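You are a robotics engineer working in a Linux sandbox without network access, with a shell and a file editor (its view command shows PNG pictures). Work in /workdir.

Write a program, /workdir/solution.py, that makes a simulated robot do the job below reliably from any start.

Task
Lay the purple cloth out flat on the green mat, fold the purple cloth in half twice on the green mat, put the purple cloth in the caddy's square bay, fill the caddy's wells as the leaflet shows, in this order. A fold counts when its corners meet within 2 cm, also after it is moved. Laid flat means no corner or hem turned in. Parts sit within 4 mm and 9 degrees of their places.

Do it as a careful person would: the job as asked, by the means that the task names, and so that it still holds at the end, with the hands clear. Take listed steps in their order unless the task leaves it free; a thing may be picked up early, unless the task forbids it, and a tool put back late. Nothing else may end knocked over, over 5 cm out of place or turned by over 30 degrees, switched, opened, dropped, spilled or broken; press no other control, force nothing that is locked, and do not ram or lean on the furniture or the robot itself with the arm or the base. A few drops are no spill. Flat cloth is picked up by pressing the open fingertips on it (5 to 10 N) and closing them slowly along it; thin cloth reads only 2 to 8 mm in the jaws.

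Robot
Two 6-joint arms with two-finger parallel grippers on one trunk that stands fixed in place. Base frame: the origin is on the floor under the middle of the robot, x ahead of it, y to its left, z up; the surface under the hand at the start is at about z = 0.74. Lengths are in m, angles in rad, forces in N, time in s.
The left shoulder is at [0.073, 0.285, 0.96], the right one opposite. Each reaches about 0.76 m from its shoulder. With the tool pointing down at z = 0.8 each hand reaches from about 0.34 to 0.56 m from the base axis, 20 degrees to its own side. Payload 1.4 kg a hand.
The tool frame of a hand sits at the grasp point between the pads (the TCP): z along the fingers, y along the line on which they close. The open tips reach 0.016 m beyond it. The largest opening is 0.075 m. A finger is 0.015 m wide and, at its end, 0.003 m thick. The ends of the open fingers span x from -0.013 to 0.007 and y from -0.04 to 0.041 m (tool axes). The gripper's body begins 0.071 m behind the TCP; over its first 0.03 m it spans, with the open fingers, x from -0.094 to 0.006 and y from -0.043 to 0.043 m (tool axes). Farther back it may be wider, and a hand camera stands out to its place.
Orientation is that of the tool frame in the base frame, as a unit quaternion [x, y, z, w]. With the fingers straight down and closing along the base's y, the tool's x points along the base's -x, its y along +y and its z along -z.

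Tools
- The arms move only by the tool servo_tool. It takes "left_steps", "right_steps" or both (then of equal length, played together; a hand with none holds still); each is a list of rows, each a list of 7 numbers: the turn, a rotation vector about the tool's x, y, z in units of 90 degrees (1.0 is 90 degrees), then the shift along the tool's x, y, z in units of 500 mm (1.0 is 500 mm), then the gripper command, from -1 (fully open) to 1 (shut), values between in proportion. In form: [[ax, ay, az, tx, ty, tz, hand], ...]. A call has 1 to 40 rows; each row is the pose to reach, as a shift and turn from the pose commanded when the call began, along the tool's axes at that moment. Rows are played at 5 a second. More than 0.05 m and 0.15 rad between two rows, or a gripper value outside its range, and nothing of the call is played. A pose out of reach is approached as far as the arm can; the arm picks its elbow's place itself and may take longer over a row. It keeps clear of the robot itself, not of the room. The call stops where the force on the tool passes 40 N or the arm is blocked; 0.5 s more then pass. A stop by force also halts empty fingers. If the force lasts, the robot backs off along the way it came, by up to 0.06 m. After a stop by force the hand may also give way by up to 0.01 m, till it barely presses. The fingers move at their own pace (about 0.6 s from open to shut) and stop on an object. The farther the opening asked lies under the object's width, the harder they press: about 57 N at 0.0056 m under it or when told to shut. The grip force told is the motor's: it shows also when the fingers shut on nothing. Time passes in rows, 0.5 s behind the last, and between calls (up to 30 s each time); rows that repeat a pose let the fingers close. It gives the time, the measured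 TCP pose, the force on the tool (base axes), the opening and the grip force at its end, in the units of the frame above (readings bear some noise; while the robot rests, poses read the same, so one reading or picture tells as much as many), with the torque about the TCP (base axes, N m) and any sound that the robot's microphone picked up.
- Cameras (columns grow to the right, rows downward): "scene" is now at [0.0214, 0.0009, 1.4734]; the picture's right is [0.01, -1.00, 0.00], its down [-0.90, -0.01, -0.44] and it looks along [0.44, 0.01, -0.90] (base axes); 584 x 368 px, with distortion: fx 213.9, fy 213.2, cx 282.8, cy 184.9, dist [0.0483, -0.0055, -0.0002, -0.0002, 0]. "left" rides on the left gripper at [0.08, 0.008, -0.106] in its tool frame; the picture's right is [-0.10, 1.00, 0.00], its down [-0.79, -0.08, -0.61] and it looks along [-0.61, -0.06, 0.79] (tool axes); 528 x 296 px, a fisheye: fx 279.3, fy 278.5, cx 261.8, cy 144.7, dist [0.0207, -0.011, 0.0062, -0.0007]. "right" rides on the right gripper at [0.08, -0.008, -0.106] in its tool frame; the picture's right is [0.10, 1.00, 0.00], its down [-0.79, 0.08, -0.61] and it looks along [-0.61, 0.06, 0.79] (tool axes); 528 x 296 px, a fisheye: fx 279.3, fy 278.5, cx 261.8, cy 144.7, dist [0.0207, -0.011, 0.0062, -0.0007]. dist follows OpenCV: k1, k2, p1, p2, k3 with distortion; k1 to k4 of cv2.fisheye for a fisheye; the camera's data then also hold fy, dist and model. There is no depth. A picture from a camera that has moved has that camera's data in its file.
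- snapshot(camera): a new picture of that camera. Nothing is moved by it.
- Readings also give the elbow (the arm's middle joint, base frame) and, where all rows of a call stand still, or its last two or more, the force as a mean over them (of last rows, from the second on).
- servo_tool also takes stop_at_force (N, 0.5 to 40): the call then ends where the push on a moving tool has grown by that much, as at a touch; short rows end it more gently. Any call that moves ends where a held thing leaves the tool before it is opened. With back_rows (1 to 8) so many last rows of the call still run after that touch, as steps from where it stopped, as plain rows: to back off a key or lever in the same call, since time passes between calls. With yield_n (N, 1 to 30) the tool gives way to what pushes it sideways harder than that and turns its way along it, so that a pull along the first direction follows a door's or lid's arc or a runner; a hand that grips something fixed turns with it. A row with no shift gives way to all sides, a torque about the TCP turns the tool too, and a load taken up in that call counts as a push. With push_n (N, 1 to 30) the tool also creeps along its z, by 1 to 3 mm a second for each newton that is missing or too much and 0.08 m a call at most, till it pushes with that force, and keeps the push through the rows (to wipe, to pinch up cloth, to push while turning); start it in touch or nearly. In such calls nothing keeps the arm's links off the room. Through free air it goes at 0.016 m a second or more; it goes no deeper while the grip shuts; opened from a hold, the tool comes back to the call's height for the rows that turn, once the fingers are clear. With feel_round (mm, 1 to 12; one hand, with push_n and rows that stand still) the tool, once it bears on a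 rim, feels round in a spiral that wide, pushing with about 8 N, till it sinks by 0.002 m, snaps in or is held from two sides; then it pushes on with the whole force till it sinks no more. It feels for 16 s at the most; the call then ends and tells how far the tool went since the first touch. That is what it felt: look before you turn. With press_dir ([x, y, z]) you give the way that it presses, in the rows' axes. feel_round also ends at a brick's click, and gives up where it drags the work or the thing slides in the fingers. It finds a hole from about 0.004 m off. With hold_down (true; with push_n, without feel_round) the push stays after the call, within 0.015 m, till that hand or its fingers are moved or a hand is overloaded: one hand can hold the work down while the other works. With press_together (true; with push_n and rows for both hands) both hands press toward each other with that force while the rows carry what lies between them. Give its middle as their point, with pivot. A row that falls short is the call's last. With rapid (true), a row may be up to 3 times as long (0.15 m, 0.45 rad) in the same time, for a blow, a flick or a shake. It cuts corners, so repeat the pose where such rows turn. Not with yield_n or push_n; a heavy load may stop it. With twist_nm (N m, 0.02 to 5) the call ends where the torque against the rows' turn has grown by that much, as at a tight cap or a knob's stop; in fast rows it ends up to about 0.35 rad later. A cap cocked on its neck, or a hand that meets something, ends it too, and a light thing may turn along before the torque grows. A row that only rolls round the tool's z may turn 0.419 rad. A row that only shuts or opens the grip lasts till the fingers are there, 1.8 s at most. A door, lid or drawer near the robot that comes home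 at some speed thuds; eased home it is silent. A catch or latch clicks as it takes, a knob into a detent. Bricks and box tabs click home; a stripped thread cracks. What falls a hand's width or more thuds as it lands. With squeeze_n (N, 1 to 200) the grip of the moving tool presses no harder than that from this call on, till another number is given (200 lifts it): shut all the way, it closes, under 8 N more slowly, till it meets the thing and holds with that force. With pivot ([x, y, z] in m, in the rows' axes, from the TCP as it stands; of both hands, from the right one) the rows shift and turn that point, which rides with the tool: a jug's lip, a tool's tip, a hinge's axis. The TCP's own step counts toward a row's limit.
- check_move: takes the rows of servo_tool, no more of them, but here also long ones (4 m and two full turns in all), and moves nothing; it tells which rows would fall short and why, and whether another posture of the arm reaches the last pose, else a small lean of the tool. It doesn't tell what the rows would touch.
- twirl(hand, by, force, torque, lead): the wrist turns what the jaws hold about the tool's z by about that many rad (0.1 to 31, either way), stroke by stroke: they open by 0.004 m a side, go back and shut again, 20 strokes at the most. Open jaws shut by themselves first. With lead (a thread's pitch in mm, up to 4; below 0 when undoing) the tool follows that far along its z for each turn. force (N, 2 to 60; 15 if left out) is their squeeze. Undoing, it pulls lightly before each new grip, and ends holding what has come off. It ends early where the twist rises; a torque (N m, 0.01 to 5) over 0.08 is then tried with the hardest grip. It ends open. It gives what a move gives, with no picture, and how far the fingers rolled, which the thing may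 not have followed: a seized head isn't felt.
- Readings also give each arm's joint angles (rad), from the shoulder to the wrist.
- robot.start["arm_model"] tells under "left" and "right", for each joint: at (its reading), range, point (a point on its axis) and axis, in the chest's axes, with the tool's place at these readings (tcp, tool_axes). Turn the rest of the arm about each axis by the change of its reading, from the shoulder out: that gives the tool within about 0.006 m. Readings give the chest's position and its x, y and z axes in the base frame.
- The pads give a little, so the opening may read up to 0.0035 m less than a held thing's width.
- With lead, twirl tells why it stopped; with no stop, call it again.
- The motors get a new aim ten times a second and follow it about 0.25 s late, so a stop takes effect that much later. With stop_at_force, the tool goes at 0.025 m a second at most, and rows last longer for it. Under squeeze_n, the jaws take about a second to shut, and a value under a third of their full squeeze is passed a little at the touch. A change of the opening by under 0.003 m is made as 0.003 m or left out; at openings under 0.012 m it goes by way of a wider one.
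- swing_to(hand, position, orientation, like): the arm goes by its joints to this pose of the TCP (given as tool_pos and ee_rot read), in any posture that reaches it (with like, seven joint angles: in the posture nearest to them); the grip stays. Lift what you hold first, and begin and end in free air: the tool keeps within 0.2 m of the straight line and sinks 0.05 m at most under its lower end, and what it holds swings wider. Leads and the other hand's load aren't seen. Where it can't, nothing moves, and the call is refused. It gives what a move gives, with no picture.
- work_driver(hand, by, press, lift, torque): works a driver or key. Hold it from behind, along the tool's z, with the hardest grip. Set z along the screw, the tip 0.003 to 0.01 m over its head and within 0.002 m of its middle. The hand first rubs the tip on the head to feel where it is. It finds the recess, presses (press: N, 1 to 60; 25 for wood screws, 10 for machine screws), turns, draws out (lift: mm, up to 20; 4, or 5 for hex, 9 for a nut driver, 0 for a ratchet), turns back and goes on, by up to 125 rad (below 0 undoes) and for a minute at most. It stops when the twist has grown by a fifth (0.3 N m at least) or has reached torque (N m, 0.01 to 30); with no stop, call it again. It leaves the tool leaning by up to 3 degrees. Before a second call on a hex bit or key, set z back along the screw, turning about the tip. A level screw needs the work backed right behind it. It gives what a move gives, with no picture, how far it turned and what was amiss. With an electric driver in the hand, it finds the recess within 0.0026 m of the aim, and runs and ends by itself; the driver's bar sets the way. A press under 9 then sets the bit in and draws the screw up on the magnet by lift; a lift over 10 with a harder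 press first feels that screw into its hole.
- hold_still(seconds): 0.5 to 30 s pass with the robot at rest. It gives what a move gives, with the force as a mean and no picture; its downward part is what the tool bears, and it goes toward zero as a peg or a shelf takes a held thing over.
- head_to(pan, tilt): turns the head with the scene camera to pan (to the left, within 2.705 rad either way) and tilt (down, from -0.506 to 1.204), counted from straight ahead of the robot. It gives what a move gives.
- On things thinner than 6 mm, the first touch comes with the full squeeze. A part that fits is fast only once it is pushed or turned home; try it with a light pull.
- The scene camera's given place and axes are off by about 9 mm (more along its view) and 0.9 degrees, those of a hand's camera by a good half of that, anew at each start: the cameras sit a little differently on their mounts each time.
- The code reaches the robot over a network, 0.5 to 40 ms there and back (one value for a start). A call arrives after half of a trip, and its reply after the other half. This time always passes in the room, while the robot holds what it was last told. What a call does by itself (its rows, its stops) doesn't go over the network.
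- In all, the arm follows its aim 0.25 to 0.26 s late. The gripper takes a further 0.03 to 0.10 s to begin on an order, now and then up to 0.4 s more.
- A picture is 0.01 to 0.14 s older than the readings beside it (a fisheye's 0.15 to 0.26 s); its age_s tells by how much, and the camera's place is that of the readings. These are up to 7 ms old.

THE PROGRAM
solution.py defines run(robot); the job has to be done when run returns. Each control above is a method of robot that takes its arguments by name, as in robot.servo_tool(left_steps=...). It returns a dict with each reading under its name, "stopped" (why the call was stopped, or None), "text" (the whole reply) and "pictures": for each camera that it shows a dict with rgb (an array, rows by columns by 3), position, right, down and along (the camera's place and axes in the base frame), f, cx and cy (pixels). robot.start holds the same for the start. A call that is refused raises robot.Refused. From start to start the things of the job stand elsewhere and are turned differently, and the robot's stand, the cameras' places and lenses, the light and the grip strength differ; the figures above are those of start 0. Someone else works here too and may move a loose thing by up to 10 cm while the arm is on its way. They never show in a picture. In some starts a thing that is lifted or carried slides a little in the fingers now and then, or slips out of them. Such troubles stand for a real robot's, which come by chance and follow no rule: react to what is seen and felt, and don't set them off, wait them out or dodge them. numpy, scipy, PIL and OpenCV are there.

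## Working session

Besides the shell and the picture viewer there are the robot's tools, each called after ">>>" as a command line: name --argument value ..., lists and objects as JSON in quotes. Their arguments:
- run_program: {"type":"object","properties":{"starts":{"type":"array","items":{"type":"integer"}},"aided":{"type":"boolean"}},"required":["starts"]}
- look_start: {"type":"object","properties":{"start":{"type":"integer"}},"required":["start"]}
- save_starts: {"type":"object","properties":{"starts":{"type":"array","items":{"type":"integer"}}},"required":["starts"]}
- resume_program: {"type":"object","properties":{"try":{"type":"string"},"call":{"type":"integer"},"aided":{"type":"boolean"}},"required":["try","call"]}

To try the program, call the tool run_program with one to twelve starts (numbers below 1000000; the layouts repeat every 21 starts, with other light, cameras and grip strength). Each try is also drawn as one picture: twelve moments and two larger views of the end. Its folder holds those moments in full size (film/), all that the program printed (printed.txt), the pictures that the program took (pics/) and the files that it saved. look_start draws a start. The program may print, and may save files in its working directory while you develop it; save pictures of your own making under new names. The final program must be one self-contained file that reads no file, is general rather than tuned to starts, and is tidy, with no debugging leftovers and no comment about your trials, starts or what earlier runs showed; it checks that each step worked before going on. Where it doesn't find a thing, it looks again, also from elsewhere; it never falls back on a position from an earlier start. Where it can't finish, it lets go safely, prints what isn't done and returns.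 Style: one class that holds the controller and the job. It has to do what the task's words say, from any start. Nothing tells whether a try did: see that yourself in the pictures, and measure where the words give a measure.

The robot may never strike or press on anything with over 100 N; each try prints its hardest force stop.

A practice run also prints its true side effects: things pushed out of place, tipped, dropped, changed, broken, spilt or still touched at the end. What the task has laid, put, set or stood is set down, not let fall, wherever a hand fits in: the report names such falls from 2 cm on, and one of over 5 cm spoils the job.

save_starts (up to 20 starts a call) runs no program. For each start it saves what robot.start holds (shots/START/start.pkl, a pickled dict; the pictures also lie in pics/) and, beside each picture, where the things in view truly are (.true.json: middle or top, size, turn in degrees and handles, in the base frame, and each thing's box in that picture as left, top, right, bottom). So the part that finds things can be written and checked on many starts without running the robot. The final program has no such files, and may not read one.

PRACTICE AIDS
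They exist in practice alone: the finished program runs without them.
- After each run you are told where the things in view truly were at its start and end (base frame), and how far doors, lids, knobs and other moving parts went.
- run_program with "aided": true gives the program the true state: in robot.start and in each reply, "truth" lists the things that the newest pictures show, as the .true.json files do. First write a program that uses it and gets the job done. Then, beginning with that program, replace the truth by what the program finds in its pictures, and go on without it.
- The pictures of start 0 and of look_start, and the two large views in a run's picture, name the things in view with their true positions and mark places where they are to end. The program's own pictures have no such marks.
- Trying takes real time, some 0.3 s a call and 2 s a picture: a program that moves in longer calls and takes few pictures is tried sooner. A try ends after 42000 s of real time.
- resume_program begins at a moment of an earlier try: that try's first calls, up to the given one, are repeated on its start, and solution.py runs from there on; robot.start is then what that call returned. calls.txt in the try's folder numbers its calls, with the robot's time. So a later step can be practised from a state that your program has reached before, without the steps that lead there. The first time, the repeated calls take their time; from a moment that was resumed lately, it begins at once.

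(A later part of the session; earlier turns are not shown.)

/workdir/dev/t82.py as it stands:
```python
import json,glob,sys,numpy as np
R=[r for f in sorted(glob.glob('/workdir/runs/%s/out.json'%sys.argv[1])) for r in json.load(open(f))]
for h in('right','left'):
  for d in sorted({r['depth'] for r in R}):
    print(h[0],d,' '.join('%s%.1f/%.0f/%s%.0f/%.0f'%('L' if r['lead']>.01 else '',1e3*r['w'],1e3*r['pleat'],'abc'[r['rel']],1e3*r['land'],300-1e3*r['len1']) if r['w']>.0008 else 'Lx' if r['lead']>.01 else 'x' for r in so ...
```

```bash
cd /workdir && cat dd.sh; ./dd.sh 170; python3 dev/t82.py '170_*'
```

```text
#!/bin/bash
cd /workdir; for d in $(ls -dt runs/*_start* | head -$1 | tac); do echo -n "${d:5:3}s${d#*start} "; grep -v "MARK\|^cad" $d/dbg.txt | tr '\n' ';' | cut -c1-${2:-300}; done; date +%T
099s68 !57  r:meet the other ar;@80 open 0.97 s259 NOTFLAT;pull1(-18 30);@98 open 0.95 s265;!118 7r held thing left too;@135 A-12/10 B2/9;the fingers missed a layer of the cloth;@162 A-43/-11 B3/7;@189 A12/26 B4/6 D17/12 M29;l-0.2;@207 A9/15 B2/3 D17/1 M17;r-0.5;@227 A-3/4 B-1/0 D8/-10 M18;C(-83 62) top 0.
099s56 @75 open 0.99 s291;!90 5l held thing left too;the cloth slipped out of the fingers;the right hand missed its corner of the cloth;the right hand missed its corner of the cloth;the right hand missed its corner of the cloth;the right hand missed its corner of the cloth;the right hand missed its corner 
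099s59 @78 open 0.97 s283;!97 6l held thing left too;a corner of the cloth is not where it was expected;the right hand missed its corner of the cloth;the right hand missed its corner of the cloth;the right hand missed its corner of the cloth;the right hand missed its corner of the cloth;the right hand miss
099s72 !14  l:meet the robot's ;@79 open 0.96 s284;pull1(58 -20);@93 open 0.93 s273 NOTFLAT;pull1(20 -7);@107 open 0.9 s267 NOTFLAT;!124 6r held thing left too;a corner of the cloth is not where it was expected;the right hand missed its corner of the cloth;a corner of the cloth is not where it was expected
100s56 0;@2 open 0.99 s291;!17 6l held thing left too;pin l(24 -11)l0.0 r(21 15)l-0.3;b l(-0 10 5)w1.1 r(1 -22 6)w2.5;up l(-2 11 6)w1.1 r(-6 -19 2)w2.5;dn l(-2 9 5)w1.1 r(-3 -20 11)w2.5;hem (-10 11 0) l(-3 -4 -6) r(-1 9 -3);A-5/14 B2/12;A-8/14 B2/12;
101s62 1;@2 open 1.0 s296;!16 5l held thing left too;pin l(25 -11)l-0.0 r(22 15)l0.0;b l(-2 15 5)w2.8 r(1 -9 1)w4.6;up l(-0 13 3)w2.4 r(-1 -8 1)w3.8;dn l(-3 13 4)w2.4 r(1 -9 2)w3.8;hem (-10 10 0) l(1 -3 -4) r(-0 3 -1);A7/11 B-1/6;A-16/10 B-1/6;
102s62 0;@2 open 1.0 s296;!18 4r held thing left too;14 0.1 1 12 | p13 w0.3 (-2 11 4) L(15 -16) | p12 w0.0 (-13 -6 -38) L(21 6);20 0.1 1 12 | p17 w2.8 (-6 10 12) L(25 -11) | p18 w2.4 (-3 -18 9) L(30 11);28 0.1 1 12 | p25 w2.4 (-7 12 13) L(27 -11) | p27 w2.4 (-2 -13 4) L(30 12);36 0.1 1 12 | p36 w2.4 (-10 4
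103s61 lowfin;EXC ValueError('not enough values to unpack (expected 2, got 1)') ['experiment:2072', 'fold2:2062', 'hover:1219'];
104s61 lowarc;EXC ValueError('not enough values to unpack (expected 2, got 1)') ['experiment:2072', 'fold2:2062', 'hover:1219'];
105s61 l60;EXC ValueError('not enough values to unpack (expected 2, got 1)') ['experiment:2072', 'fold2:2062', 'hover:1219'];
106s61 d24;EXC ValueError('not enough values to unpack (expected 2, got 1)') ['experiment:2072', 'fold2:2062', 'hover:1219'];
107s61 lowfin;w4 e1 A-17/-16 B-4/9 D0/-6 e2 A-17/-16 B-4/9 D-2/-8 M28 top 0.782;
108s61 lowarc;w4 e1 A-26/-12 B-3/5 D-2/-13 e2 A-26/-13 B-3/5 D-6/-15 M30 top 0.785;
109s61 l60;w4 e1 A-4/14 B-5/6 D35/-54 e2 A-7/14 B-5/6 D-8/3 M16 top 0.776;
110s61 d24;w2 e1 A-13/-9 B-5/6 D-43/-64 e2 A-14/-9 B-5/6 D-43/-64 M80 top 0.774;
111s56 ;@2 open 0.99 s291;b l(-2 10 2)w5.0 r(-3 -5 17)w3.2;dn l(-1 9 -0)w5.0 r(-8 -7 15)w3.2;hem (1 -1);A5/6 B6/-5;@38 A-4/-1 B-16/-9;
112s59 ;@2 open 0.97 s283;b l(-2 8 18)w3.2 r(-1 -8 18)w7.9;dn l(-9 5 16)w3.0 r(-9 -1 18)w2.9;hem (1 1);A5/0 B-1/-6;@38 A-10/1 B-7/-5;
113s72 ;@2 open 0.96 s284;!9  l:meet the robot's ;!10  l:meet the robot's ;!11  l:meet the robot's ;!12  l:meet the robot's ;b l(-37 25 -49)w0.0 r(-2 -2 2)w6.4;EXC Trouble('the cloth slipped out of the fingers') ['experiment:2070', 'fold_first:1507', 'carry_hem:1456', 'carry:1277'];
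114s66 ;@2 open 0.99 s290;b l(-3 11 3)w5.5 r(-3 -13 19)w6.2;dn l(-1 8 -0)w5.5 r(-10 -9 19)w2.6;hem (-0 2);A0/-5 B8/-11;@39 A-9/-5 B-17/-12;
115s62 ;@2 open 1.0 s296;b l(-3 2 14)w2.4 r(-2 2 15)w4.2;dn l(-5 4 13)w2.4 r(-5 0 12)w4.2;hem (1 1);A3/11 B1/-2;@37 A-15/4 B1/-3;
116s57 ;@2 open 0.99 s287;b l(-3 10 2)w4.8 r(-13 -17 10)w6.6;dn l(-4 8 2)w4.5 r(-0 -13 8)w3.9;hem (-0 2);A10/-3 B3/-4;@42 A-12/-1 B-15/-5;
117s72 left hand would fall short: row 17, 18, 19, 20, 21, 22, 23, 24, 25, 26, 27, 28, 29, 30, 31, 32, 33, 34, 35, 36, 37, 38, 39, 40 (row 17: the arm would meet the robot's body; short by 0.004 m and 0.0 rad; no clear posture reaches the last pose from here);
118s62 @80 open 0.99 s286;EXC TypeError("_pb() got an unexpected keyword argument 'best_lean'") ['experiment:2063', 'pack_cloth:1612', 'take_near_hem:1489', 'bites:1486'];
118s66 @76 open 0.98 s289;EXC TypeError("_pb() got an unexpected keyword argument 'best_lean'") ['experiment:2063', 'pack_cloth:1612', 'take_near_hem:1489', 'bites:1486'];
118s57 @76 open 0.99 s292;EXC TypeError("_pb() got an unexpected keyword argument 'best_lean'") ['experiment:2063', 'pack_cloth:1612', 'take_near_hem:1489', 'bites:1486'];
118s55 @74 open 1.0 s290;EXC TypeError("_pb() got an unexpected keyword argument 'best_lean'") ['experiment:2063', 'pack_cloth:1612', 'take_near_hem:1489', 'bites:1486'];
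118s59 @78 open 0.98 s285;EXC TypeError("_pb() got an unexpected keyword argument 'best_lean'") ['experiment:2063', 'pack_cloth:1612', 'take_near_hem:1489', 'bites:1486'];
118s68 !56  r:meet the other ar;@79 open 0.99 s293;EXC TypeError("_pb() got an unexpected keyword argument 'best_lean'") ['experiment:2063', 'pack_cloth:1612', 'take_near_hem:1489', 'bites:1486'];
118s56 @74 open 0.99 s294;EXC TypeError("_pb() got an unexpected keyword argument 'best_lean'") ['experiment:2063', 'pack_cloth:1612', 'take_near_hem:1489', 'bites:1486'];
118s54 @79 open 1.0 s285;EXC TypeError("_pb() got an unexpected keyword argument 'best_lean'") ['experiment:2063', 'pack_cloth:1612', 'take_near_hem:1489', 'bites:1486'];
118s70 @76 open 1.0 s286;@89 open 0.96 s284;EXC TypeError("_pb() got an unexpected keyword argument 'best_lean'") ['experiment:2063', 'pack_cloth:1612', 'take_near_hem:1489', 'bites:1486'];
118s63 @77 open 0.98 s284;EXC TypeError("_pb() got an unexpected keyword argument 'best_lean'") ['experiment:2063', 'pack_cloth:1612', 'take_near_hem:1489', 'bites:1486'];
118s61 @76 open 0.99 s287;@89 open 0.95 s282 NOTFLAT;@103 open 0.94 s269 NOTFLAT;EXC TypeError("_pb() got an unexpected keyword argument 'best_lean'") ['experiment:2063', 'pack_cloth:1612', 'take_near_hem:1489', 'bites:1486'];
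118s72 !14  l:meet the robot's ;@79 open 0.99 s285 NOTFLAT;@92 open 0.89 s248 NOTFLAT;@107 open 0.84 s218 NOTFLAT;EXC TypeError("_pb() got an unexpected keyword argument 'best_lean'") ['experiment:2063', 'pack_cloth:1604', 'lay_flat:1599', 'take_near_hem:1489', 'bites:1486'];
119s55 @75 open 1.0 s296;@102 A6/10 B-3/6;@126 A-3/1 B-4/4 D0/-7 M12;r-0.4;@145 A-2/-8 B0/1 D4/-14 M16;C(-88 69) top 0.781;
119s62 @76 open 1.0 s295;@107 A5/9 B-4/5;@132 A-2/0 B-4/4 D-1/-6 M10;r-0.5;@154 A-1/-9 B-1/2 D3/-13 M16;C(-88 62) top 0.784;
119s54 @78 open 0.99 s284;@106 A9/2 B4/-2;@132 A12/7 B5/-7 D-2/-10 M22;r-0.2;@153 A9/1 B5/-14 D-8/-26 M32;C(-74 80) top 0.787;
119s59 @77 open 0.98 s288;@108 A-6/3 B1/0;@132 A-6/13 B-1/0 D-7/-4 M17;l-0.1;@152 A-2/13 B1/-2 D-5/-9 M22;r-0.4;@174 A-9/4 B-3/-4 D-10/-17 M21;C(-69 79) top 0.785;
119s57 @77 open 0.99 s289;@109 A5/2 B-3/-3;@134 A5/30 B-5/-8 D-3/7 M39;l-0.3;@153 A6/21 B-2/-15 D1/-5 M37;r-0.4;@175 A4/18 B-4/-17 D-5/-10 M36;C(-72 74) top 0.788;
119s66 @77 open 1.0 s293;@108 A-8/7 B-1/0;@136 A-9/-1 B-5/-5 D-1/-17 M18;l-0.4;@156 A-7/2 B-4/-6 D0/-25 M28;r-0.6;@177 A-15/-15 B-8/-13 D-12/-41 M43;C(-77 79) top 0.788;
119s56 @76 open 0.98 s277;@107 A3/5 B2/2;@131 A20/22 B1/-6 D3/-14 M40;l-0.3;@150 A17/18 B1/-12 D1/-18 M39;r-0.6;@171 A15/19 B-1/-18 D-6/-30 M53;C(-74 74) top 0.796;
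119s68 !58  r:meet the other ar;@81 open 0.99 s292;a corner of the cloth is not where it was expected;@90 open 0.99 s292;@121 A13/11 B0/5;@148 A2/-2 B-2/4 D2/-5 M10;l-0.3;@167 A2/-10 B-2/0 D1/-19 M19;r-0.5;@188 A3/-17 B1/-7 D1/-29 M29;C(-85 82) top 0.782;
119s61 @76 open 0.99 s292;@92 open 0.95 s272 NOTFLAT;@124 A-10/9 B-2/4;@150 A-13/-1 B-3/5 D2/-3 M15;l-0.1;@168 A-15/-8 B-4/3 D1/-14 M18;the right hand has no pose with enough room;@176 A-15/-8 B-4/3 D1/-14 M18;the right hand has no pose with enough room;@184 A-15/-8 B-4/3 D1/-14 M18;the right hand has no p
119s70 @78 open 1.0 s294;@96 open 0.99 s284;@125 A19/-1 B-8/-5;the fingers missed a layer of the cloth;@148 A12/15 B-8/-6;@172 A14/16 B-9/-5 D-14/-7 M36;l-0.0;@191 A9/14 B-10/-5 D-14/-10 M33;r-0.5;@213 A-8/-5 B-10/-11 D-23/-42 M48;C(-76 79) top 0.796;
119s72 !14  l:meet the robot's ;the cloth slipped out of the fingers;@82 open 0.95 s227 NOTFLAT;@95 open 0.95 s284 NOTFLAT;@108 open 0.93 s272 NOTFLAT;@138 open 0.9 s251 NOTFLAT;@151 open 0.91 s271 NOTFLAT;@168 open 0.89 s266 NOTFLAT;@197 open 0.8 s153 NOTFLAT;!201  l:meet the robot's ;!223 3r held thing l
119s63 !66 4r held thing left too;the cloth slipped out of the fingers;the right hand missed its corner of the cloth;@145 open 0.74 s103 NOTFLAT;a corner of the cloth is not where it was expected;@169 open 0.75 s103 NOTFLAT;@205 open 0.84 s67 NOTFLAT;@242 open 0.83 s75 NOTFLAT;EXC Trouble('the cloth could 
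120s68 base;t 0/0,0/0,-0/-1 b 0/0,1/-0,2/-2 w10 c -3/3,-1/0,-1/0 r -0/-1,-0/-1,-1/-1 top 0.775;t 0/1,0/1,-0/0 b -0/-1,-0/-2,1/-5 w8 c 0/1,1/-1,0/2 r 0/0,0/1,-1/0 top 0.776;t 0/0,-0/-1,-0/-1 b 0/0,-0/-1,1/-2 w9 c -1/3,0/1,0/1 r 0/0,0/1,-1/1 top 0.777;
121s68 ;@2 A2/-2 B-2/4 D2/-5 M10;0 0/0,0/0,0/0;b 0/0,-1/-3,-2/-7;w8;c -1/-1,-1/0,-2/1;c 1/2,2/-1,3/-2;c -1/1,-1/-1,-2/0;c -2/1,0/0,0/-1;r 0/0,-1/0,-1/1;@30 A3/-11 B1/-1 D1/-16 M16;0 0/0,0/0,0/0;b 1/0,2/0,3/-5;w9;c -1/-3,-2/1,-2/6;c 0/1,5/1,11/-3;c -1/1,-3/0,-9/-2;c 1/3,-3/-3,-6/-9;r 0/0,0/0,0/0;@59 A2/-15 
122s68 (0.024, 0.6);@2 A2/-2 B-2/4 D2/-5 M10;0 0/0,0/0,0/0;b 0/0,0/0,-2/-6;w8;c 1/-1,0/0,0/2;c 0/0,3/-7,6/-9;c -1/0,-1/-1,-2/-1;c -1/0,0/0,-1/-1;r 1/0,0/0,1/0;@28 A4/-9 B-1/5 D4/-18 M24;EXC Trouble('the right hand has no pose with enough room') ['experiment:2072', 'stow:1581', 'plan_bite:1246', 'choose:832
123s68 (0.022, 0.2);@2 A2/-2 B-2/4 D2/-5 M10;0 0/0,0/0,0/0;b 0/0,-3/-8,-5/-16;w6;c 0/-1,0/0,-1/1;c 0/2,2/1,4/0;c 0/-1,0/0,-1/-1;c -1/0,-1/-1,-2/-1;r 1/0,0/0,1/1;@30 A0/-10 B-2/4 D-2/-21 M25;0 0/0,0/0,0/0;b 0/1,1/1,1/-3;w8;c -1/-5,-2/-1,-1/3;c 3/5,9/2,16/-3;c -2/0,-7/4,-11/5;c 1/4,-1/-6,-10/-8;r 0/0,0/0,0/0
124s68 (0.03, 0.5);@2 A2/-2 B-2/4 D2/-5 M10;0 0/0,0/0,0/0;b 0/0,0/0,-2/-7;w8;c 1/-1,0/0,0/1;c -1/1,1/-6,3/-7;c 0/-1,-1/-1,-2/-1;c 0/0,0/-1,0/-2;r 0/0,0/1,0/1;@28 A2/-8 B-1/5 D1/-18 M23;EXC Trouble('the right hand has no pose with enough room') ['experiment:2072', 'stow:1581', 'plan_bite:1246', 'choose:832'
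125s68 ;@2 A2/-2 B-2/4 D2/-5 M10;0 0/0,0/0,0/0;b -1/1,-1/-4,0/-6;w11;c 0/-1,-1/0,-3/2;c -2/2,2/1,3/-1;c 0/0,0/-1,-1/0;c -1/1,0/0,0/-1;r 0/0,-1/0,0/1;@28 A5/-10 B2/0 D4/-14 M15;0 0/0,0/0,0/0;b -1/1,2/1,5/-2;w11;c 1/-2,1/4,0/7;c -2/1,2/3,2/2;c -2/0,-2/-2,-3/-1;c 2/3,-2/-2,-5/-7;r 0/1,1/0,0/0;A7/-11 B4/-5 D4/
126s56 ;w6.5 A5/-287/13 D1/-293/9 T49/-270/-5;A2/-120/146 D-2/-126/137 T47/-132/123;A3/-62/107 D1/-69/106 T51/-77/94;A2/-23/46 D0/-32/48 T50/-40/40;w4.0 A5/-9/28 D5/-18/31 T54/-24/14 => A12/17/4 B1/-5 D-1/-11/10 M31 0.792;
127s55 ;w3.2 A19/-287/26 D24/-291/22 T72/-271/2;A5/-123/150 D7/-135/148 T59/-130/131;A5/-51/106 D8/-63/107 T58/-74/96;A9/-9/50 D11/-19/51 T59/-35/50;w3.2 A4/2/26 D5/-6/29 T56/-20/18 => A-1/1/14 B-2/4 D2/-7/19 M13 0.779;
128s56 (0.027, 0.18, 0.055);i5 w4.0/4.0 z19/10;i-1 w5.0/5.0 z23/9;i10 w5.4/5.0 z15/13;i-5 w5.0/5.0 z32/13;
129s56 (0.034, 0.22, 0.055);i5 w7.6/7.6 z20/9;i6 w6.8/6.5 z14/8;i-3 w8.3/8.3 z17/8;i9 w6.5/4.0 z17/13;
130s56 (0.027, 0.1, 0.055);i5 w4.0/4.0 z20/18;i-1 w6.1/3.6 z12/2;i6 w3.2/3.2 z26/25;i1 w4.7/4.3 z16/10;
131s56 (0.022, 0.22, 0.055);i5 w6.1/3.6 z18/5;i-2 w4.0/4.0 z22/3;i14 w5.4/2.5 z-8/-33;i-3 w6.5/4.7 z11/-3;
132s56 (0.03, 0.03, 0.055);i5 w4.0/3.6 z21/8;i1 w5.4/5.0 z-2/-4;i12 w2.5/2.5 z-11/-34;i-9 w5.0/4.3 z4/-3;
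133s56 (0.03, 0.08, 0.055);i5 w4.3/4.0 z22/21;i-2 w6.5/4.7 z2/-4;i10 w8.3/5.4 z14/16;i-6 w8.6/7.6 z20/8;
134s56 (0.03, 0.08, 0.055);i5 w4.0/4.0 z26/24;i-2 w6.1/5.0 z-4/-9;i6 w5.0/4.7 z28/27;i-3 w6.1/5.8 z18/-2;
135s56 (0.036, 0.0, 0.055);i5 w5.8/5.8 z25/-25;i2 w9.4/7.6 z21/16;i7 w5.8/5.8 z25/-28;i3 w6.8/6.5 z24/-2;
136s72 ;@2 open 0.89 s266 NOTFLAT;g0 l[-61, 83, 754][-57, 91, 757]w4 r[-66, -193, 754][-74, -204, 767]w7;g1 l[-69, 85, 754][-63, 94, 751]w30 r[-63, -190, 755][-81, -203, 761]w30;r1 l[-68, 86, 803][-86, 89, 746]w30 r[-64, -192, 798][-47, -208, 774]w30;r2 l[-68, 85, 901][-86, 89, 746]w30 r[-62, -192, 902][-4
137s61 EXC Refused('row 8 steps farther than a row can; nothing moved') ['experiment:2101', 'pack_cloth:1610', 'lay_flat:1605', 'spread:1506', 'carry_hem:1462', 'carry:1279', 'follow:889', 'drive:873', 'play:854', 'f:1979', 'call:68', '_answer:54'];
137s68 !55  r:meet the other ar;@79 open 0.99 s294;a corner of the cloth is not where it was expected;@88 open 0.99 s294;w5.0/3.0;@118 A-2/16 B6/8;w4.5;@144 ODD(191 197)0.77 A-3/7 B6/6 D-35/-89 M103;no free hem of the cloth is to be seen;no free hem of the cloth is to be seen;no free hem of the cloth is to
137s56 @76 open 0.99 s291;w5.0/3.6;@109 A-2/13 B5/8;w4.3;@134 ODD(173 210)0.80 A8/8 B5/4 D-7/-156 M165;no free hem of the cloth is to be seen;no free hem of the cloth is to be seen;no free hem of the cloth is to be seen;no free hem of the cloth is to be seen;no free hem of the cloth is to be seen;no free h
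137s63 @76 open 0.96 s282;w3.7/3.7;@104 A-8/11 B-2/6;w5.9;!123 14l arm was blocked (f;an arm was held up while it carried the cloth;@132 ODD(164 160)0.92 A-1/12 B-3/6;no free hem of the cloth is to be seen;no free hem of the cloth is to be seen;no free hem of the cloth is to be seen;no free hem of the clot
137s70 @77 open 1.0 s290;w5.2;@94 open 0.97 s279;w4.0/4.0;@123 A-6/13 B-1/8;w5.9;@150 A-13/13 B-3/8 D5/10 M18;l-0.0;w11.7;@168 A-12/13 B0/7 D4/6 M18;r-0.5;w11.3;@188 A-17/-9 B-4/-10 D-4/-12 M19;C(-69 73) top 0.782;
137s57 @77 open 0.99 s292;w5.4/5.4;@109 A-4/6 B-1/1;w7.8;@133 A-4/35 B-3/2 D-6/15 M35;l-0.3;w9.3;@152 A6/24 B4/-9 D4/6 M33;r-0.4;w10.2;@173 A-9/-3 B1/-35 D-7/-16 M35;C(-70 72) top 0.784;
137s54 @77 open 1.0 s286;w4.0/7.9;@104 A3/10 B-1/4;w5.6;@131 A5/9 B-3/3 D2/4 M10;r-0.3;w11.2;@153 A7/-4 B0/-13 D11/-6 M13;C(-80 76) top 0.782;
137s55 @74 open 1.0 s297;w2.4/3.9;@101 A-3/12 B-4/10;w2.9;@129 A17/21 B-3/11 D-1/16 M27;r-0.4;w11.5;@151 A2/0 B-8/1 D-11/-3 M13;C(-72 65) top 0.781;
137s72 !14  l:meet the robot's ;@79 open 0.98 s286;w3.4;@93 open 0.96 s274 NOTFLAT;w4.0/3.8;@123 A-4/18 B9/6;w8.6;@147 A-4/5 B8/7 D9/6 M13;l-0.0;w11.2;@166 A1/-2 B14/-4 D7/-10 M15;r-0.6;w12.4;@186 A-11/-14 B5/-3 D-4/-21 M21;C(-80 65) top 0.781;
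137s62 @76 open 1.0 s297;w5.3/3.8;@103 A-5/13 B7/10;w6.3;the fingers missed a layer of the cloth;@132 A-1/11 B7/9;w4.2;the fingers missed a layer of the cloth;@163 A1/10 B7/9;w2.8;@187 A0/11 B4/2 D4/0 M12;r-0.5;w12.9;@209 A-4/6 B1/-3 D-2/-4 M10;C(-69 68) top 0.781;
137s66 @76 open 0.97 s287 NOTFLAT;w3.9/4.4;@104 open 1.0 s286;w4.9/6.8;@135 A-10/8 B-7/0;w6.5;@166 A-1/12 B-7/-1 D1/1 M14;l-0.3;w11.2;@184 A-1/1 B-6/-12 D2/-13 M14;r-0.6;w12.5;@204 A-8/-6 B-9/-17 D-8/-23 M24;C(-79 60) top 0.78;
< truncated lines 77-113 >
...19 -15 -12) lowtip z760;g w6.1 (-19 -4 -16) lowtip z770;up w6.1 (-20 -4 -15) lowtip z820;!45  r:meet the robot's ;EXC Trouble('an arm was held up while it carried the cloth') ['experiment:2156', 'spread:1518', 'carry_hem:
154s61 0.54 (81 0 200 353);0.51 (105 0 143 373);0.53 (94 0 141 367);0.56 (78 0 133 360);0.56 (83 0 132 365);0.53 (119 0 138 382);
155s61 !1  r:joint 4 at its en;share0.35;!4  l:meet the other ar;!5  l:meet the other ar;!7  l:meet the other ar;!8  l:meet the other ar;!9  l:meet the other ar;!13  l:meet the other ar;!16  l:meet the other ar;the cloth slipped out of the fingers;!19  r:meet the other ar;share0.41;!21  l:meet the other ar
156s94 sc2.5;@79 open 1.0 s292;w4.0/4.0;@112 A-22/11 B-4/7;w4.5;EXC TypeError('only length-1 arrays can be converted to Python scalars') ['experiment:2156', 'pack_cloth:1674', 'fold_second:1591', '_t1:2145'];
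156s101 sc3.2;@79 open 0.99 s290;w3.8/3.8;@114 A-4/11 B-1/5;w8.8;EXC TypeError('only length-1 arrays can be converted to Python scalars') ['experiment:2156', 'pack_cloth:1674', 'fold_second:1591', '_t1:2145'];
156s104 sc3.0;@75 open 1.0 s297;w4.1/4.1;@107 A1/13 B1/9;w4.1;EXC TypeError('only length-1 arrays can be converted to Python scalars') ['experiment:2156', 'pack_cloth:1674', 'fold_second:1591', '_t1:2145'];
156s100 sc2.3;@78 open 0.99 s292;w3.9/4.1;@110 A-9/13 B-7/5;w8.5;EXC TypeError('only length-1 arrays can be converted to Python scalars') ['experiment:2156', 'pack_cloth:1674', 'fold_second:1591', '_t1:2145'];
156s99 sc2.4;@76 open 0.98 s290;w4.1/4.1;@109 A1/7 B-3/1;w4.4;EXC TypeError('only length-1 arrays can be converted to Python scalars') ['experiment:2156', 'pack_cloth:1674', 'fold_second:1591', '_t1:2145'];
156s95 sc2.9;@76 open 1.0 s294;w4.0/4.2;@106 A-4/9 B-3/5;w3.2;EXC TypeError('only length-1 arrays can be converted to Python scalars') ['experiment:2156', 'pack_cloth:1674', 'fold_second:1591', '_t1:2145'];
156s86 sc2.9;@76 open 1.0 s296;w3.2/4.0;@109 A-3/14 B-4/8;w6.2;EXC TypeError('only length-1 arrays can be converted to Python scalars') ['experiment:2156', 'pack_cloth:1674', 'fold_second:1591', '_t1:2145'];
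156s103 sc2.6;!74  r:meet the robot's ;!75  r:meet the robot's ;@81 open 0.77 s165 NOTFLAT;@121 open 0.79 s144 NOTFLAT;the left hand has no pose with enough room;@129 open 0.79 s144 NOTFLAT;the left hand has no pose with enough room;@137 open 0.79 s144 NOTFLAT;the left hand has no pose with enough room;@145
156s102 sc4.3;sc0.0;@119 open 0.94 s231 NOTFLAT;w3.2/4.1;@144 open 0.94 s259 NOTFLAT;w5.1/4.1;@169 open 0.92 s248 NOTFLAT;a corner of the cloth is not where it was expected;@180 open 0.92 s248 NOTFLAT;a corner of the cloth is not where it was expected;@191 open 0.92 s248 NOTFLAT;a corner of the cloth is not
156s93 sc2.8;@78 open 0.98 s279 NOTFLAT;w3.7;@95 open 0.99 s287;w3.4;@114 open 0.95 s271 NOTFLAT;w4.0/4.7;@143 open 1.0 s283 NOTFLAT;w3.7;@159 open 0.99 s290;w3.7/4.3;@187 open 1.0 s281 NOTFLAT;w4.7;@205 open 0.99 s287 NOTFLAT;w3.7/4.0;@235 open 1.0 s282;w4.7;@252 open 0.99 s287;w6.5;@271 open 0.96 s284 NO
156s90 !52 3l held thing left too;sc6.4;a corner of the cloth is not where it was expected;sc0.0;@151 open 0.7 s89 NOTFLAT;sc4.6;@186 open 0.75 s105 NOTFLAT;@225 open 0.76 s125 NOTFLAT;sc2.9;@261 open 0.74 s127 NOTFLAT;EXC Trouble('the cloth could not be laid flat') ['experiment:2156', 'pack_cloth:1664', '
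156s85 sc6.3;sc2.7;sc0.0;!146 3r held thing left too;the cloth slipped out of the fingers;sc0.0;!197  l:the arm can't tak;sc0.0;!264  r:meet the other ar;!265  r:meet the other ar;!268  r:meet the other ar;!269  r:meet the other ar;!270  r:meet the other ar;sc0.0;!319 3r held thing left too;the cloth slipp
157s103 0;ni2.9;sc2.6;A(126 -291 130) B(-137 -163 154) C(-90 -175 91) D(166 -258 3) l(-120 -160 121) r(121 -281 125);A(74 -231 224) B(-67 -35 271) C(-184 -71 49) D(9 -268 4) l(-48 -29 237) r(71 -222 222);A(6 -123 329) B(3 119 363) C(3 -10 100) D(-40 -107 52) l(19 114 329) r(9 -114 329);A(192 -161 289) B(180
158s106 n3.2;s2.9;@77 open 1.0 s288;w3.8/3.8;@107 A-9/12 B-3/7;w7.5;@138 A-6/7 B-2/7 D6/2 M13;w11.6;r-0.3;@162 A-15/-3 B-7/-4 D-3/-7 M15;C(-63 66) top 0.78;PARTS;;#wax t ;l0.2 h25;n1();;#wax t ;OK;;#chrom ;l0.3 h24;n1();;#chrom ;OK;;#alloy ;l0.5 h24;n1();;#alloy ;OK;;#touch ;l0.2 h25;n1();;#touch ;OK;;#spok
158s120 n3.1;s2.7;@78 open 1.0 s296;w3.9/3.5;@113 A4/9 B0/5;w4.3;tow153(-22 -136)-2deg;@154 A6/14 B2/4 D4/9 M15;w11.3;r-0.7;@178 A-3/17 B-3/1 D-9/6 M17;C(-84 35) top 0.79;PARTS;;#wax t ;l0.2 h24;n1();;#wax t ;OK;the wax tin does not stand in its well;MOVED wax t (167 -91) 0;;#wax t ;;#chrom ;the fingers mis
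159s113 n3.3;s2.6;@76 open 1.0 s290;w4.0/5.0;@107 A-1/14 B0/8;w4.6;tow158(-9 -146)-4deg;@144 A-3/8 B3/6 D5/7 M9;w12.9;r-0.7;@166 ODD(187 128)0.70 A-17/-13 B-2/-10 D-11/-18 M21;no free hem of the cloth is to be seen;no free hem of the cloth is to be seen;no free hem of the cloth is to be seen;no free hem of 
159s124 n7.8;s2.6;@74 open 1.0 s289;w4.7;@89 open 0.97 s287 NOTFLAT;w3.9/3.8;@122 A9/6 B-3/6;w6.2;tow173(-18 -166)-3deg;@161 A-14/10 B-3/6 D2/11 M17;w13.0;r-0.5;@185 ODD(188 151)0.76 A-10/16 B0/8 D-1/2 M19;no free hem of the cloth is to be seen;no free hem of the cloth is to be seen;no free hem of the cloth
159s123 n7.8;s2.7;@79 open 1.0 s285;w3.9/3.5;@110 A5/12 B-8/3;w5.9;tow40(-3 -30)1deg;@150 A4/9 B-6/3 D3/4 M12;w10.9;r-0.3;@172 A2/-10 B-3/-16 D8/-13 M16;C(-78 67) top 0.781;PARTS;;#wax t ;l0.2 h25;n1();;#wax t ;OK;;#chrom ;l0.2 h24;n1();;#chrom ;OK;;#alloy ;l0.4 h41;n1();;#alloy ;OK;;#touch ;l0.2 h23;n1();;
159s108 n6.2;s2.9;@78 open 0.98 s291;w4.0/3.8;@111 A4/8 B3/3;w6.8;tow153(-14 -132)-2deg;@148 A7/5 B3/3 D-1/-6 M14;w12.0;r-0.6;@175 A-2/10 B-1/9 D-5/0 M10;C(-86 45) top 0.783;PARTS;;#wax t ;l0.2 h23;n1();;#wax t ;OK;the wax tin does not stand in its well;MOVED wax t (70 -104) 0;;#wax t ;;#chrom ;l0.4 h25;n1(
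159s117 n4.0;s3.6;@77 open 1.0 s289;w3.9/3.6;@106 A6/8 B-2/3;w8.5;@136 A6/0 B-2/3 D3/-4 M9;w12.2;r-0.3;@157 A27/36 B-6/-4 D5/0 M52;C(-77 53) top 0.782;PARTS;;#wax t ;l0.2 h24;n1();;#wax t ;OK;;#chrom ;l0.2 h23;n1();;#chrom ;OK;;#alloy ;l0.4 h23;n1();;#alloy ;OK;;#touch ;l0.2 h24;n1();;#touch ;OK;;#spoke ;l0
159s112 n6.5;s3.0;@79 open 0.98 s291;w3.7;@95 open 0.96 s287;w4.0/4.3;@130 A-13/13 B-3/5;w8.0;tow163(-1 -149)-5deg;@167 A-3/7 B-3/2 D10/-4 M17;w10.5;r-0.5;@189 A-11/-15 B-5/-19 D-3/-26 M26;C(-76 71) top 0.782;PARTS;;#wax t ;l0.2 h23;n1();;#wax t ;OK;;#chrom ;l0.4 h24;n1();;#chrom ;OK;;#alloy ;l0.7 h41;n1();
159s111 n7.5;s4.8;s2.7;@80 open 1.0 s286;w2.4/3.7;@111 A0/7 B-2/3;w4.8;@146 A0/6 B-3/-1 D-2/-5 M11;w11.2;r-0.3;@167 A-8/-15 B-4/-30 D-9/-28 M30;C(-73 73) top 0.782;PARTS;;#wax t ;l0.2 h23;n1();;#wax t ;OK;;#chrom ;l0.2 h24;n1();;#chrom ;OK;;#alloy ;l0.4 h26;n1();;#alloy ;OK;;#touch ;the hand has no way to m
159s122 n7.3;s3.0;@76 open 0.99 s293;!88 3r force on tool passe;w4.0/3.7;@115 A25/9 B5/6;w6.4;tow158(-12 -152)-4deg;@153 A4/4 B6/5 D-1/6 M8;w10.9;r-0.7;@178 A1/20 B1/3 D-11/-1 M24;C(-88 37) top 0.784;PARTS;;#wax t ;l0.2 h24;n1();;#wax t ;OK;;#chrom ;l0.2 h25;n1();;#chrom ;OK;;#alloy ;l0.3 h25;n1();;#alloy ;
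159s118 n3.5;s3.7;@76 open 1.0 s291;w3.9/3.9;@106 A4/9 B0/5;w4.1;@137 A0/16 B-2/5 D5/15 M16;w12.6;r-0.4;@160 A-8/-6 B-5/0 D-2/-10 M10;C(-81 48) top 0.793;PARTS;;#wax t ;l0.4 h24;n1();;#wax t ;OK;;#chrom ;l0.6 h25;n1();;#chrom ;OK;;#alloy ;l0.8 h42;n1();;#alloy ;OK;;#touch ;l0.5 h25;n1();;#touch ;OK;;#spoke 
159s105 n4.4;s2.7;@77 open 0.97 s285 NOTFLAT;w5.7/4.0;@102 open 1.0 s290;w2.9/6.5;@132 A0/12 B1/4;w6.3;tow97(-15 -94)-0deg;@171 A-17/6 B0/5 D2/11 M20;w11.0;r-0.3;@194 A-13/-11 B1/-1 D-3/0 M17;C(-76 58) top 0.781;PARTS;;#wax t ;l0.2 h25;n1();;#wax t ;OK;;#chrom ;l0.2 h25;n1();;#chrom ;OK;;#alloy ;l0.5 h41;n1
159s114 n9.0;s2.6;@77 open 0.97 s287;w3.5;@92 open 0.95 s278 NOTFLAT;w3.8/4.3;@124 A5/8 B6/2;w6.7;tow173(-18 -159)-2deg;@163 A-1/4 B5/2 D5/0 M7;w9.9;r-0.5;@184 A-1/-18 B7/-18 D6/-22 M23;C(-73 78) top 0.782;PARTS;;#wax t ;l0.6 h25;n1();;#wax t ;OK;;#chrom NOTFOUND;;#chrom ;l0.8 h25;!231 7r held thing left to
159s109 n6.6;s2.6;@79 open 0.98 s286 NOTFLAT;w4.0/3.7;@109 open 1.0 s293;w4.0/4.3;@141 A6/10 B1/6;w6.9;tow153(-29 -151)-0deg;@181 A-9/6 B1/6 D4/12 M14;w11.8;r-0.7;@203 A-18/-3 B-7/4 D-14/3 M18;C(-69 46) top 0.783;PARTS;;#wax t ;l0.2 h25;!221 16r held thing left to;the wax tin slipped out of the fingers;MOVE
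160s111 cur;@2 A0/6 B-3/-1 D-2/-5 M11;w11.2 A-2/4 B0/1 C0/0 D-2/5;towed A-2/-13 B2/-23 D-2/-14;@32 A-2/-7 B0/-24 D-4/-20 M24;END A-1/-13 B3/-23 D-2/-15;C(-72 71) top 0.782;
161s111 shallow;@2 A0/6 B-3/-1 D-2/-5 M11;w8.2 A-3/-2 B-1/0 C0/0 D-5/-6;towed A1/-1 B0/0 D3/-2;@31 A1/5 B-3/-1 D2/-7 M12;END A1/-1 B0/0 D3/-2;C(-72 61) top 0.778;
162s111 tilt.5;@2 A0/6 B-3/-1 D-2/-5 M11;!16 3r force on tool passe;w8.2 A-1/1 B-1/1 C0/0 D-4/-3;towed A1/-1 B1/-2 D3/-7;@36 A1/6 B-2/-2 D2/-11 M17;END A1/0 B1/-1 D3/-6;C(-76 64) top 0.78;
163s111 scoop;@2 A0/6 B-3/-1 D-2/-5 M11;EXC Trouble('the right hand has no pose with enough room') ['experiment:2188', 'stow2:2166', 'plan_towing:1633', 'choose:836'];
164s122 0;@2 A4/4 B6/5 D-1/6 M8;w8.4 A0/3 B0/0 C0/0 D0/3;towed A-7/14 B-6/-3 D-5/-6;@33 ODD(175 181)0.77 A-2/18 B1/2 D-6/-1 M19;END A-7/14 B-6/-3 D-6/-7;C(-87 50) top 0.796;
165s124 1;@2 A-14/10 B-3/6 D2/11 M17;EXC Trouble('the right hand has no pose with enough room') ['experiment:2189', 'stow2:2167', 'plan_towing:1635', 'choose:836'];
166s113 2;@2 A-3/8 B3/6 D5/7 M9;w8.3 A0/0 B0/1 C0/0 D0/-2;towed A-5/2 B-3/4 D-1/0;@34 A-9/11 B0/10 D4/7 M14;END A-5/3 B-3/4 D-1/0;C(-79 75) top 0.8;
167s142 n6.7;s3.0;@79 open 1.0 s298;w4.1/4.4;@112 A-7/14 B3/4;w7.8;tow66(-6 -53)-1deg;@153 A-6/3 B2/4 D9/6 M15;w9.2;r-0.4;@176 A6/5 B6/5 D16/3 M16;C(-62 52) 0.785;PARTS;;#wax t ;l0.4 h27;n1();;#wax t ;OK;;#chrom ;l0.6 h23;n1();;#chrom ;OK;;#alloy ;l0.8 h40;n1();;#alloy ;OK;;#touch ;l0.5 h23;n1();;#touch ;OK
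167s128 n6.5;s2.8;@79 open 0.99 s294;!97 1r force on tool passe;w4.0/4.0;@115 A-3/10 B-2/3;w4.7;tow163(-30 -150)1deg;@156 A-15/0 B-4/3 D8/4 M23;w11.5;r-0.4;@176 A-16/-23 B-7/-6 D-6/-22 M28;C(-79 66) 0.781;PARTS;;#wax t ;l0.2 h24;n1();;#wax t ;OK;;#chrom ;the fingers missed the chrome paste tin;MOVED chrom (
167s140 !54 3l held thing left too;n3.1;s2.8;@78 open 1.0 s293;w3.6/4.2;@111 A-14/14 B-6/8;w4.8;tow153(-25 -139)-0deg;@150 A-9/7 B-4/7 D8/1 M18;w10.1;r-0.5;@172 A-11/1 B-3/3 D4/-4 M16;C(-67 69) 0.779;PARTS;;#wax t ;l0.2 h24;n1();;#wax t ;OK;;#chrom ;l0.4 h25;n1();;#chrom ;OK;;#alloy ;l0.6 h24;n1();;#alloy ;
167s136 WRONG alloy (-34 7) U;n3.6;!58  r:meet the other ar;!59  r:meet the other ar;!62  r:meet the other ar;s2.5;@79 open 0.98 s287;w4.0/4.0;@116 A3/8 B-2/5;w6.5;tow153(-13 -137)-2deg;@157 A6/8 B-1/4 D4/0 M10;w7.9;r-0.6;@178 A7/8 B-1/-2 D2/-8 M17;C(-70 74) 0.78;PARTS;WRONG alloy (-34 7) U;;#wax t ;l0.2 h2
167s131 n3.3;s2.5;@78 open 1.0 s295;w3.7/4.3;@110 A3/14 B-1/7;w6.7;tow163(-20 -153)-0deg;@150 A-6/3 B-1/10 D8/14 M18;w8.9;r-0.4;@174 A-11/-8 B0/8 D3/1 M19;C(-73 73) 0.78;PARTS;;#wax t ;l0.3 h24;n1();;#wax t ;OK;;#chrom ;l0.5 h24;n1();;#chrom ;OK;;#alloy ;l0.8 h44;n1();;#alloy ;OK;;#touch NOTFOUND;;#touch ;l
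167s130 n6.9;s2.8;!75  r:the arm can't tak;@81 open 1.0 s292;w4.1/3.9;@118 A8/12 B1/8;w5.9;tow158(-29 -153)-0deg;@156 A-3/8 B0/10 D0/10 M10;w7.8;r-0.6;@181 A-6/7 B-1/7 D1/7 M9;C(-71 66) 0.778;PARTS;;#wax t ;l0.2 h24;n1();;#wax t ;OK;;#chrom ;l0.2 h25;n1();;#chrom ;OK;;#alloy ;l0.2 h23;n1();;#alloy ;OK;;#tou
167s134 n3.5;s2.5;@79 open 0.99 s288;w3.9/3.9;@112 A-8/8 B-4/3;w5.3;tow148(-16 -135)-2deg;@151 A-3/5 B-4/3 D2/-6 M12;w4.8;r-0.5;@172 A-6/6 B-6/1 D2/-9 M17;C(-75 80) 0.781;PARTS;;#wax t ;l0.2 h23;n1();;#wax t ;OK;;#chrom ;l0.2 h26;n1();;#chrom ;OK;;#alloy NOTFOUND;;#alloy ;l0.2 h24;n1();;#alloy ;OK;;#touch ;
167s143 n7.3;s2.8;@79 open 0.99 s291;w3.8/4.2;@108 A-6/10 B-1/9;w5.6;tow153(-29 -145)1deg;@145 A-7/13 B-2/13 D4/15 M16;w6.6;r-0.7;@168 A-9/11 B-1/11 D2/9 M14;C(-56 77) 0.777;PARTS;;#wax t ;l0.2 h23;n1();;#wax t ;OK;;#chrom ;l0.2 h25;n1();;#chrom ;OK;;#alloy ;l0.3 h25;n1();;#alloy ;OK;;#touch ;l0.2 h23;n1();
167s135 n8.1;s3.1;@75 open 0.98 s287;w4.1;@91 open 0.97 s283 NOTFLAT;w3.9/4.0;@124 A-8/17 B5/7;w4.1;tow168(-14 -152)-4deg;@161 A-12/3 B3/3 D2/-1 M15;w12.3;r-0.6;@187 A-10/-14 B5/-12 D2/-21 M21;C(-75 88) 0.782;PARTS;;#wax t ;l0.6 h26;n1();;#wax t ;OK;;#chrom NOTFOUND;;#chrom ;l0.8 h26;n1();;#chrom ;OK;;#touc
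167s146 n3.4;s2.7;@78 open 1.0 s297;w3.8/4.2;@109 A6/10 B0/6;w6.8;tow41(-6 -35)0deg;@144 A-5/9 B0/7 D1/10 M10;w8.4;r-0.5;@166 A-14/-11 B-2/-1 D-6/-6 M18;C(-72 71) 0.781;PARTS;;#wax t ;l0.5 h24;n1();;#wax t ;OK;;#chrom ;l0.7 h25;n1();;#chrom ;OK;;#slide (-24 -5);l0.5 h35;;#wax t ;OK;CADDY (-13 1) -2deg;;#all
167s137 n3.1;s2.6;@80 open 1.0 s298;w4.0/3.7;@110 A7/9 B3/6;w6.4;tow61(-12 -57)0deg;@147 A-7/10 B1/7 D3/10 M12;w8.6;r-0.5;@168 A-7/2 B4/12 D6/5 M15;C(-78 68) 0.776;PARTS;;#wax t ;l0.5 h25;n1();;#wax t ;OK;;#chrom ;l0.8 h23;n1();;#chrom ;OK;;#alloy ;l1.0 h73;n1();;#alloy ;OK;;#touch ;l0.6 h23;n1();;#touch ;O
167s145 n9.0;s2.4;@78 open 1.0 s293;w3.7;@97 open 0.96 s285 NOTFLAT;w4.2/4.0;@127 A1/9 B0/7;w5.5;tow173(-24 -158)-1deg;@166 A-21/6 B0/9 D0/4 M22;w8.6;r-0.6;@186 A-16/5 B3/7 D1/-4 M19;C(-72 76) 0.782;PARTS;;#wax t NOTFOUND;;#wax t ;l0.8 h25;n1();;#wax t ;OK;;#visor ;aside;l0.4 h43;MOVED visor (-210 212) 0;;#
168s137 @78 open 1.0 s296;EXC AttributeError("Can't get local object 'experiment.<locals>.<lambda>'") ['experiment:2186', '_sc:2148'];
168s146 @78 open 1.0 s298;EXC AttributeError("Can't get local object 'experiment.<locals>.<lambda>'") ['experiment:2186', '_sc:2148'];
168s117 @77 open 0.99 s280;EXC AttributeError("Can't get local object 'experiment.<locals>.<lambda>'") ['experiment:2186', '_sc:2148'];
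168s142 @77 open 1.0 s289;EXC AttributeError("Can't get local object 'experiment.<locals>.<lambda>'") ['experiment:2186', '_sc:2148'];
168s130 @78 open 0.98 s277;EXC AttributeError("Can't get local object 'experiment.<locals>.<lambda>'") ['experiment:2186', '_sc:2148'];
168s140 @77 open 1.0 s293;EXC AttributeError("Can't get local object 'experiment.<locals>.<lambda>'") ['experiment:2186', '_sc:2148'];
168s136 WRONG alloy (-34 7) U;@77 open 0.99 s294;EXC AttributeError("Can't get local object 'experiment.<locals>.<lambda>'") ['experiment:2186', '_sc:2148'];
168s128 the cloth is not where it was expected;!59  r:meet the other ar;@100 open 0.98 s274;EXC AttributeError("Can't get local object 'experiment.<locals>.<lambda>'") ['experiment:2186', '_sc:2148'];
169s148 169s147 170s128 @76 open 1.0 s296;@104 open 1.0 s292;@134 open 1.0 s292 NOTFLAT;@161 open 1.0 s284 NOTFLAT;@188 open 0.99 s287 NOTFLAT;@215 open 0.99 s289 NOTFLAT;@242 open 1.0 s286 NOTFLAT;@270 open 1.0 s285 NOTFLAT;
00:22:43
r 0.014 2.5/26/a20/6
r 0.018 L2.8/28/b21/7 L2.5/28/c21/6
r 0.022 L3.1/24/b18/7 L4.0/31/c21/11
r 0.026 L2.8/34/c30/4
r 0.032 3.7/41/b34/8
l 0.014 2.2/16/a17/-0
l 0.018 L2.2/15/b17/-1 L3.1/14/c18/-1
l 0.022 L3.1/13/b15/-0 L2.5/18/c22/-1
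l 0.026 L2.5/28/c29/0
l 0.032 2.5/30/b33/-0grep: runs/169_start148/dbg.txt: No such file or directory
grep: runs/169_start147/dbg.txt: No such file or directory
```

```bash
cd /workdir && sed -i 's/head -\$1/head -$(( $1>14?14:$1 ))/' dd.sh && sed -n 1,96p src/p0_head.py
```

```text
"""Lay the purple cloth flat, fold it twice, stow it in the caddy and fill the caddy's wells.

The green mat anchors the frame in which everything is measured. Each hand picture is
registered on the edges of the mat and the caddy, and these registrations keep a model of
each arm's errors up to date, so that all goals can be given as true poses.
"""
from collections import namedtuple
from contextlib import contextmanager, suppress
from functools import lru_cache
from itertools import combinations, product
from types import SimpleNamespace

import cv2
import numpy as np
from scipy.optimize import least_squares
from scipy.spatial.distance import cdist
from scipy.spatial.transform import Rotation

# ---- The robot -------------------------------------------------------------------------
SIDE = {"left": 1, "right": -1}
JOINT_RANGE = np.array([[-2.583, 3.019], [-1.536, 2.059], [0.035, 3.054],
                        [-1.536, 1.536], [0.035, 3.107], [-2.059, 2.059]])
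JOINT_LAG = np.array([0.005, 0.016, 0.012, 0.007, 0.007, 0.006])
MOST_ROLL = 1.92
UPPER_ARM, FOREARM, WRIST_DROP = 0.264, np.array([0.245, 0.0, 0.06]), 0.074
WRIST_TO_TCP = np.array([0.0439, 0.0, 0.1663])
DOWN = np.diag([-1.0, 1.0, -1.0])
UP = np.array([0.0, 0.0, 1.0])
FULL_OPENING = 0.075
TIP = np.array([0.0, 0.0, 0.016])
# Outline of the finger on the +y side as the hand camera sees it; y counts from its pad.
FINGER = np.array([[0.0082, 0.0221, -0.0532], [0.0072, 0.0071, -0.0141], [0.0054, 0.0033, 0.016],
                   [0.0046, 0.0007, 0.016], [-0.0052, 0.0006, 0.016], [-0.0166, 0.0003, 0.0004],
                   [-0.0393, 0.0008, -0.0276]])
# Balls round the wrist, the gripper, its camera and its fingers: place in the tool frame and radius.
HAND_BALLS = np.array([[-0.045, 0, -0.167, 0.055], [-0.042, 0, -0.068, 0.08], [0.082, 0, -0.118, 0.04], [-0.017, 0, -0.003, 0.052]])
SHOULDER_PLATE = ([-1, -0.42, 0.8], [0.146, 0.42, 0.845])
# Spread of an arm's errors: joint zeros, sag of joints 2 to 5, base place and tilt, tool place and tilt.
ARM_SPREAD = np.array([0.02, 0.03, 0.03, 0.04, 0.04, 0.04, 0.003, 0.003, 0.015, 0.015,
                       0.02, 0.02, 0.01, 0.012, 0.015, 0.02, 0.002, 0.002, 0.003, 0.007, 0.007, 0.007])

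# ---- The things of the job -------------------------------------------------------------
TABLE_Z, MAT_Z, MAT_HALF = 0.74, 0.741, 0.22
# The caddy's own frame: x away from the robot, y from the wells towards the square bay.
CADDY_HALF = np.array([0.0965, 0.1575])
BAY_MIDDLE, BAY_HALF, BAY_Z, WALL_Z = np.array([0.0, 0.061]), 0.0925, 0.745, 0.77
BLOCK_Z, WELL_Z = 0.766, 0.746
WELLS = np.array([[-0.060, -0.0665, 0.026], [0.002, -0.0665, 0.023], [0.060, -0.0665, 0.020],
                  [-0.068, -0.1265, 0.012], [-0.027, -0.1265, 0.014], [0.018, -0.1265, 0.016],
                  [0.066, -0.1265, 0.018]])
# The hands keep out of the room behind the caddy, where the leaflet leans.
LEAFLET_ROOM = ([0.135, -0.3, 0], [1, 0.3, 1.02])
# The parts in the leaflet's order. For shares of the height, `profile` gives the share of the radius, `band` the
# edges of a label, and `looks` the logarithms of red and blue over green and the brightness beside the table's.
Part = namedtuple("Part", "name step well radius height profile band looks")
TIN = (0, 0.91), (0.04, 0.97), (0.72, 0.97), (0.74, 1), (0.96, 1), (1, 0.94)
BOTTLE = (0, 0.9), (0.02, 1), (0.72, 1), (0.82, 0.58), (0.98, 0.58), (1, 0.52)
BRUSH = (0, 0.88), (0.02, 1), (0.6, 1), (0.62, 0.93), (0.74, 0.86), (0.98, 0.98), (1, 0.9)
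PARTS = (
    Part("chrome paste tin", 1, 1, 0.022, 0.040, TIN, (), ((0.4, 0.7, 0, 0.22), (0.7, 0.8, 0, 0.22), (1, 0.75, 0.03, 0.5))),
    Part("wax tin", 1, 0, 0.025, 0.040, TIN, (), ((0.4, 0.17, -0.4, 0.28), (0.7, 0.17, -0.45, 0.28), (1, 0.17, -0.35, 0.62))),
    Part("alloy polish bottle", 2, 2, 0.019, 0.085, BOTTLE, (0.46, 0.6),
         ((0.12, 0, -0.02, 0.55), (0.36, 0, -0.02, 0.67), (0.53, 0, -0.02, 0.34), (0.68, 0, 0, 0.75), (0.9, 0, 0, 0.85), (1, 0, 0, 1.3))),
    Part("spoke brush", 3, 4, 0.013, 0.075, BRUSH, (0.61, 0.74),
         ((0.15, 0.22, -0.36, 0.33), (0.48, 0.22, -0.36, 0.36), (0.88, 0.04, -0.03, 0.2), (1, 0.06, -0.04, 0.34))),
    Part("touch-up paint bottle", 3, 3, 0.011, 0.060, BOTTLE, (0.44, 0.7),
         ((0.15, 0, -0.03, 0.22), (0.56, 0, 0, 0.55), (0.85, 0, 0, 0.2), (1, 0, 0, 0.33))),
    Part("saddle soap bottle", 4, 6, 0.017, 0.080, BOTTLE, (0.24, 0.41),
         ((0.12, -0.3, -0.22, 0.27), (0.32, -0.05, -0.05, 0.5), (0.52, -0.4, -0.28, 0.3), (0.68, -0.4, -0.28, 0.32),
          (0.9, -0.48, -0.32, 0.3), (1, -0.4, -0.26, 0.52))),
    Part("visor spray bottle", 4, 5, 0.015, 0.090, BOTTLE, (0.24, 0.4),
         ((0.12, -0.22, 0.33, 0.3), (0.32, -0.03, 0.05, 0.55), (0.52, -0.28, 0.42, 0.36), (0.68, -0.3, 0.44, 0.37),
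          (0.9, -0.4, 0.52, 0.33), (1, -0.3, 0.46, 0.54))))
CLOTH_SIDE, CLOTH_Z, STRIP_Z, STACK_Z, RAISED_Z = 0.30, 0.745, 0.747, 0.755, 0.763
# A part is tilted by this angle as it enters its well.
DIP = 0.13
# The least x at which an upright hand can pinch a hem beside the robot's shoulder plate.
NEAREST_CORNER = (0.28, 0.32, 0.39, 0.45), (0.22, 0.25, 0.25, 0.215)
# In a bite at the cloth's edge, the outer fingertip comes down this far beside it.
OUTSIDE = 0.011
CORNER_BITE, STRIP_BITE = 0.032, 0.029
SPLAY = 0.1
STACK_BITE, STACK_TILT, STOW_OPENING = 0.028, 0.15, 0.046
# The folded cloth is drawn by a spot this far from the middle of its edge, away from the stiff closed corner.
STOW_ASIDE = -0.01
# It trails as if it ran on an axle this far behind the fingers.
TOWED_LENGTH = 0.1
# In the first fold, the hands start to lay the hanging cloth down this far before the middle of its place.
STRIP_START = 0.155
# A corner of the cloth's outline as seen from `eye`; `share` tells how much of a disc round it is cloth.
Corner = namedtuple("Corner", "point outward share eye")


class Trouble(Exception):
    """A step did not work out."""
```

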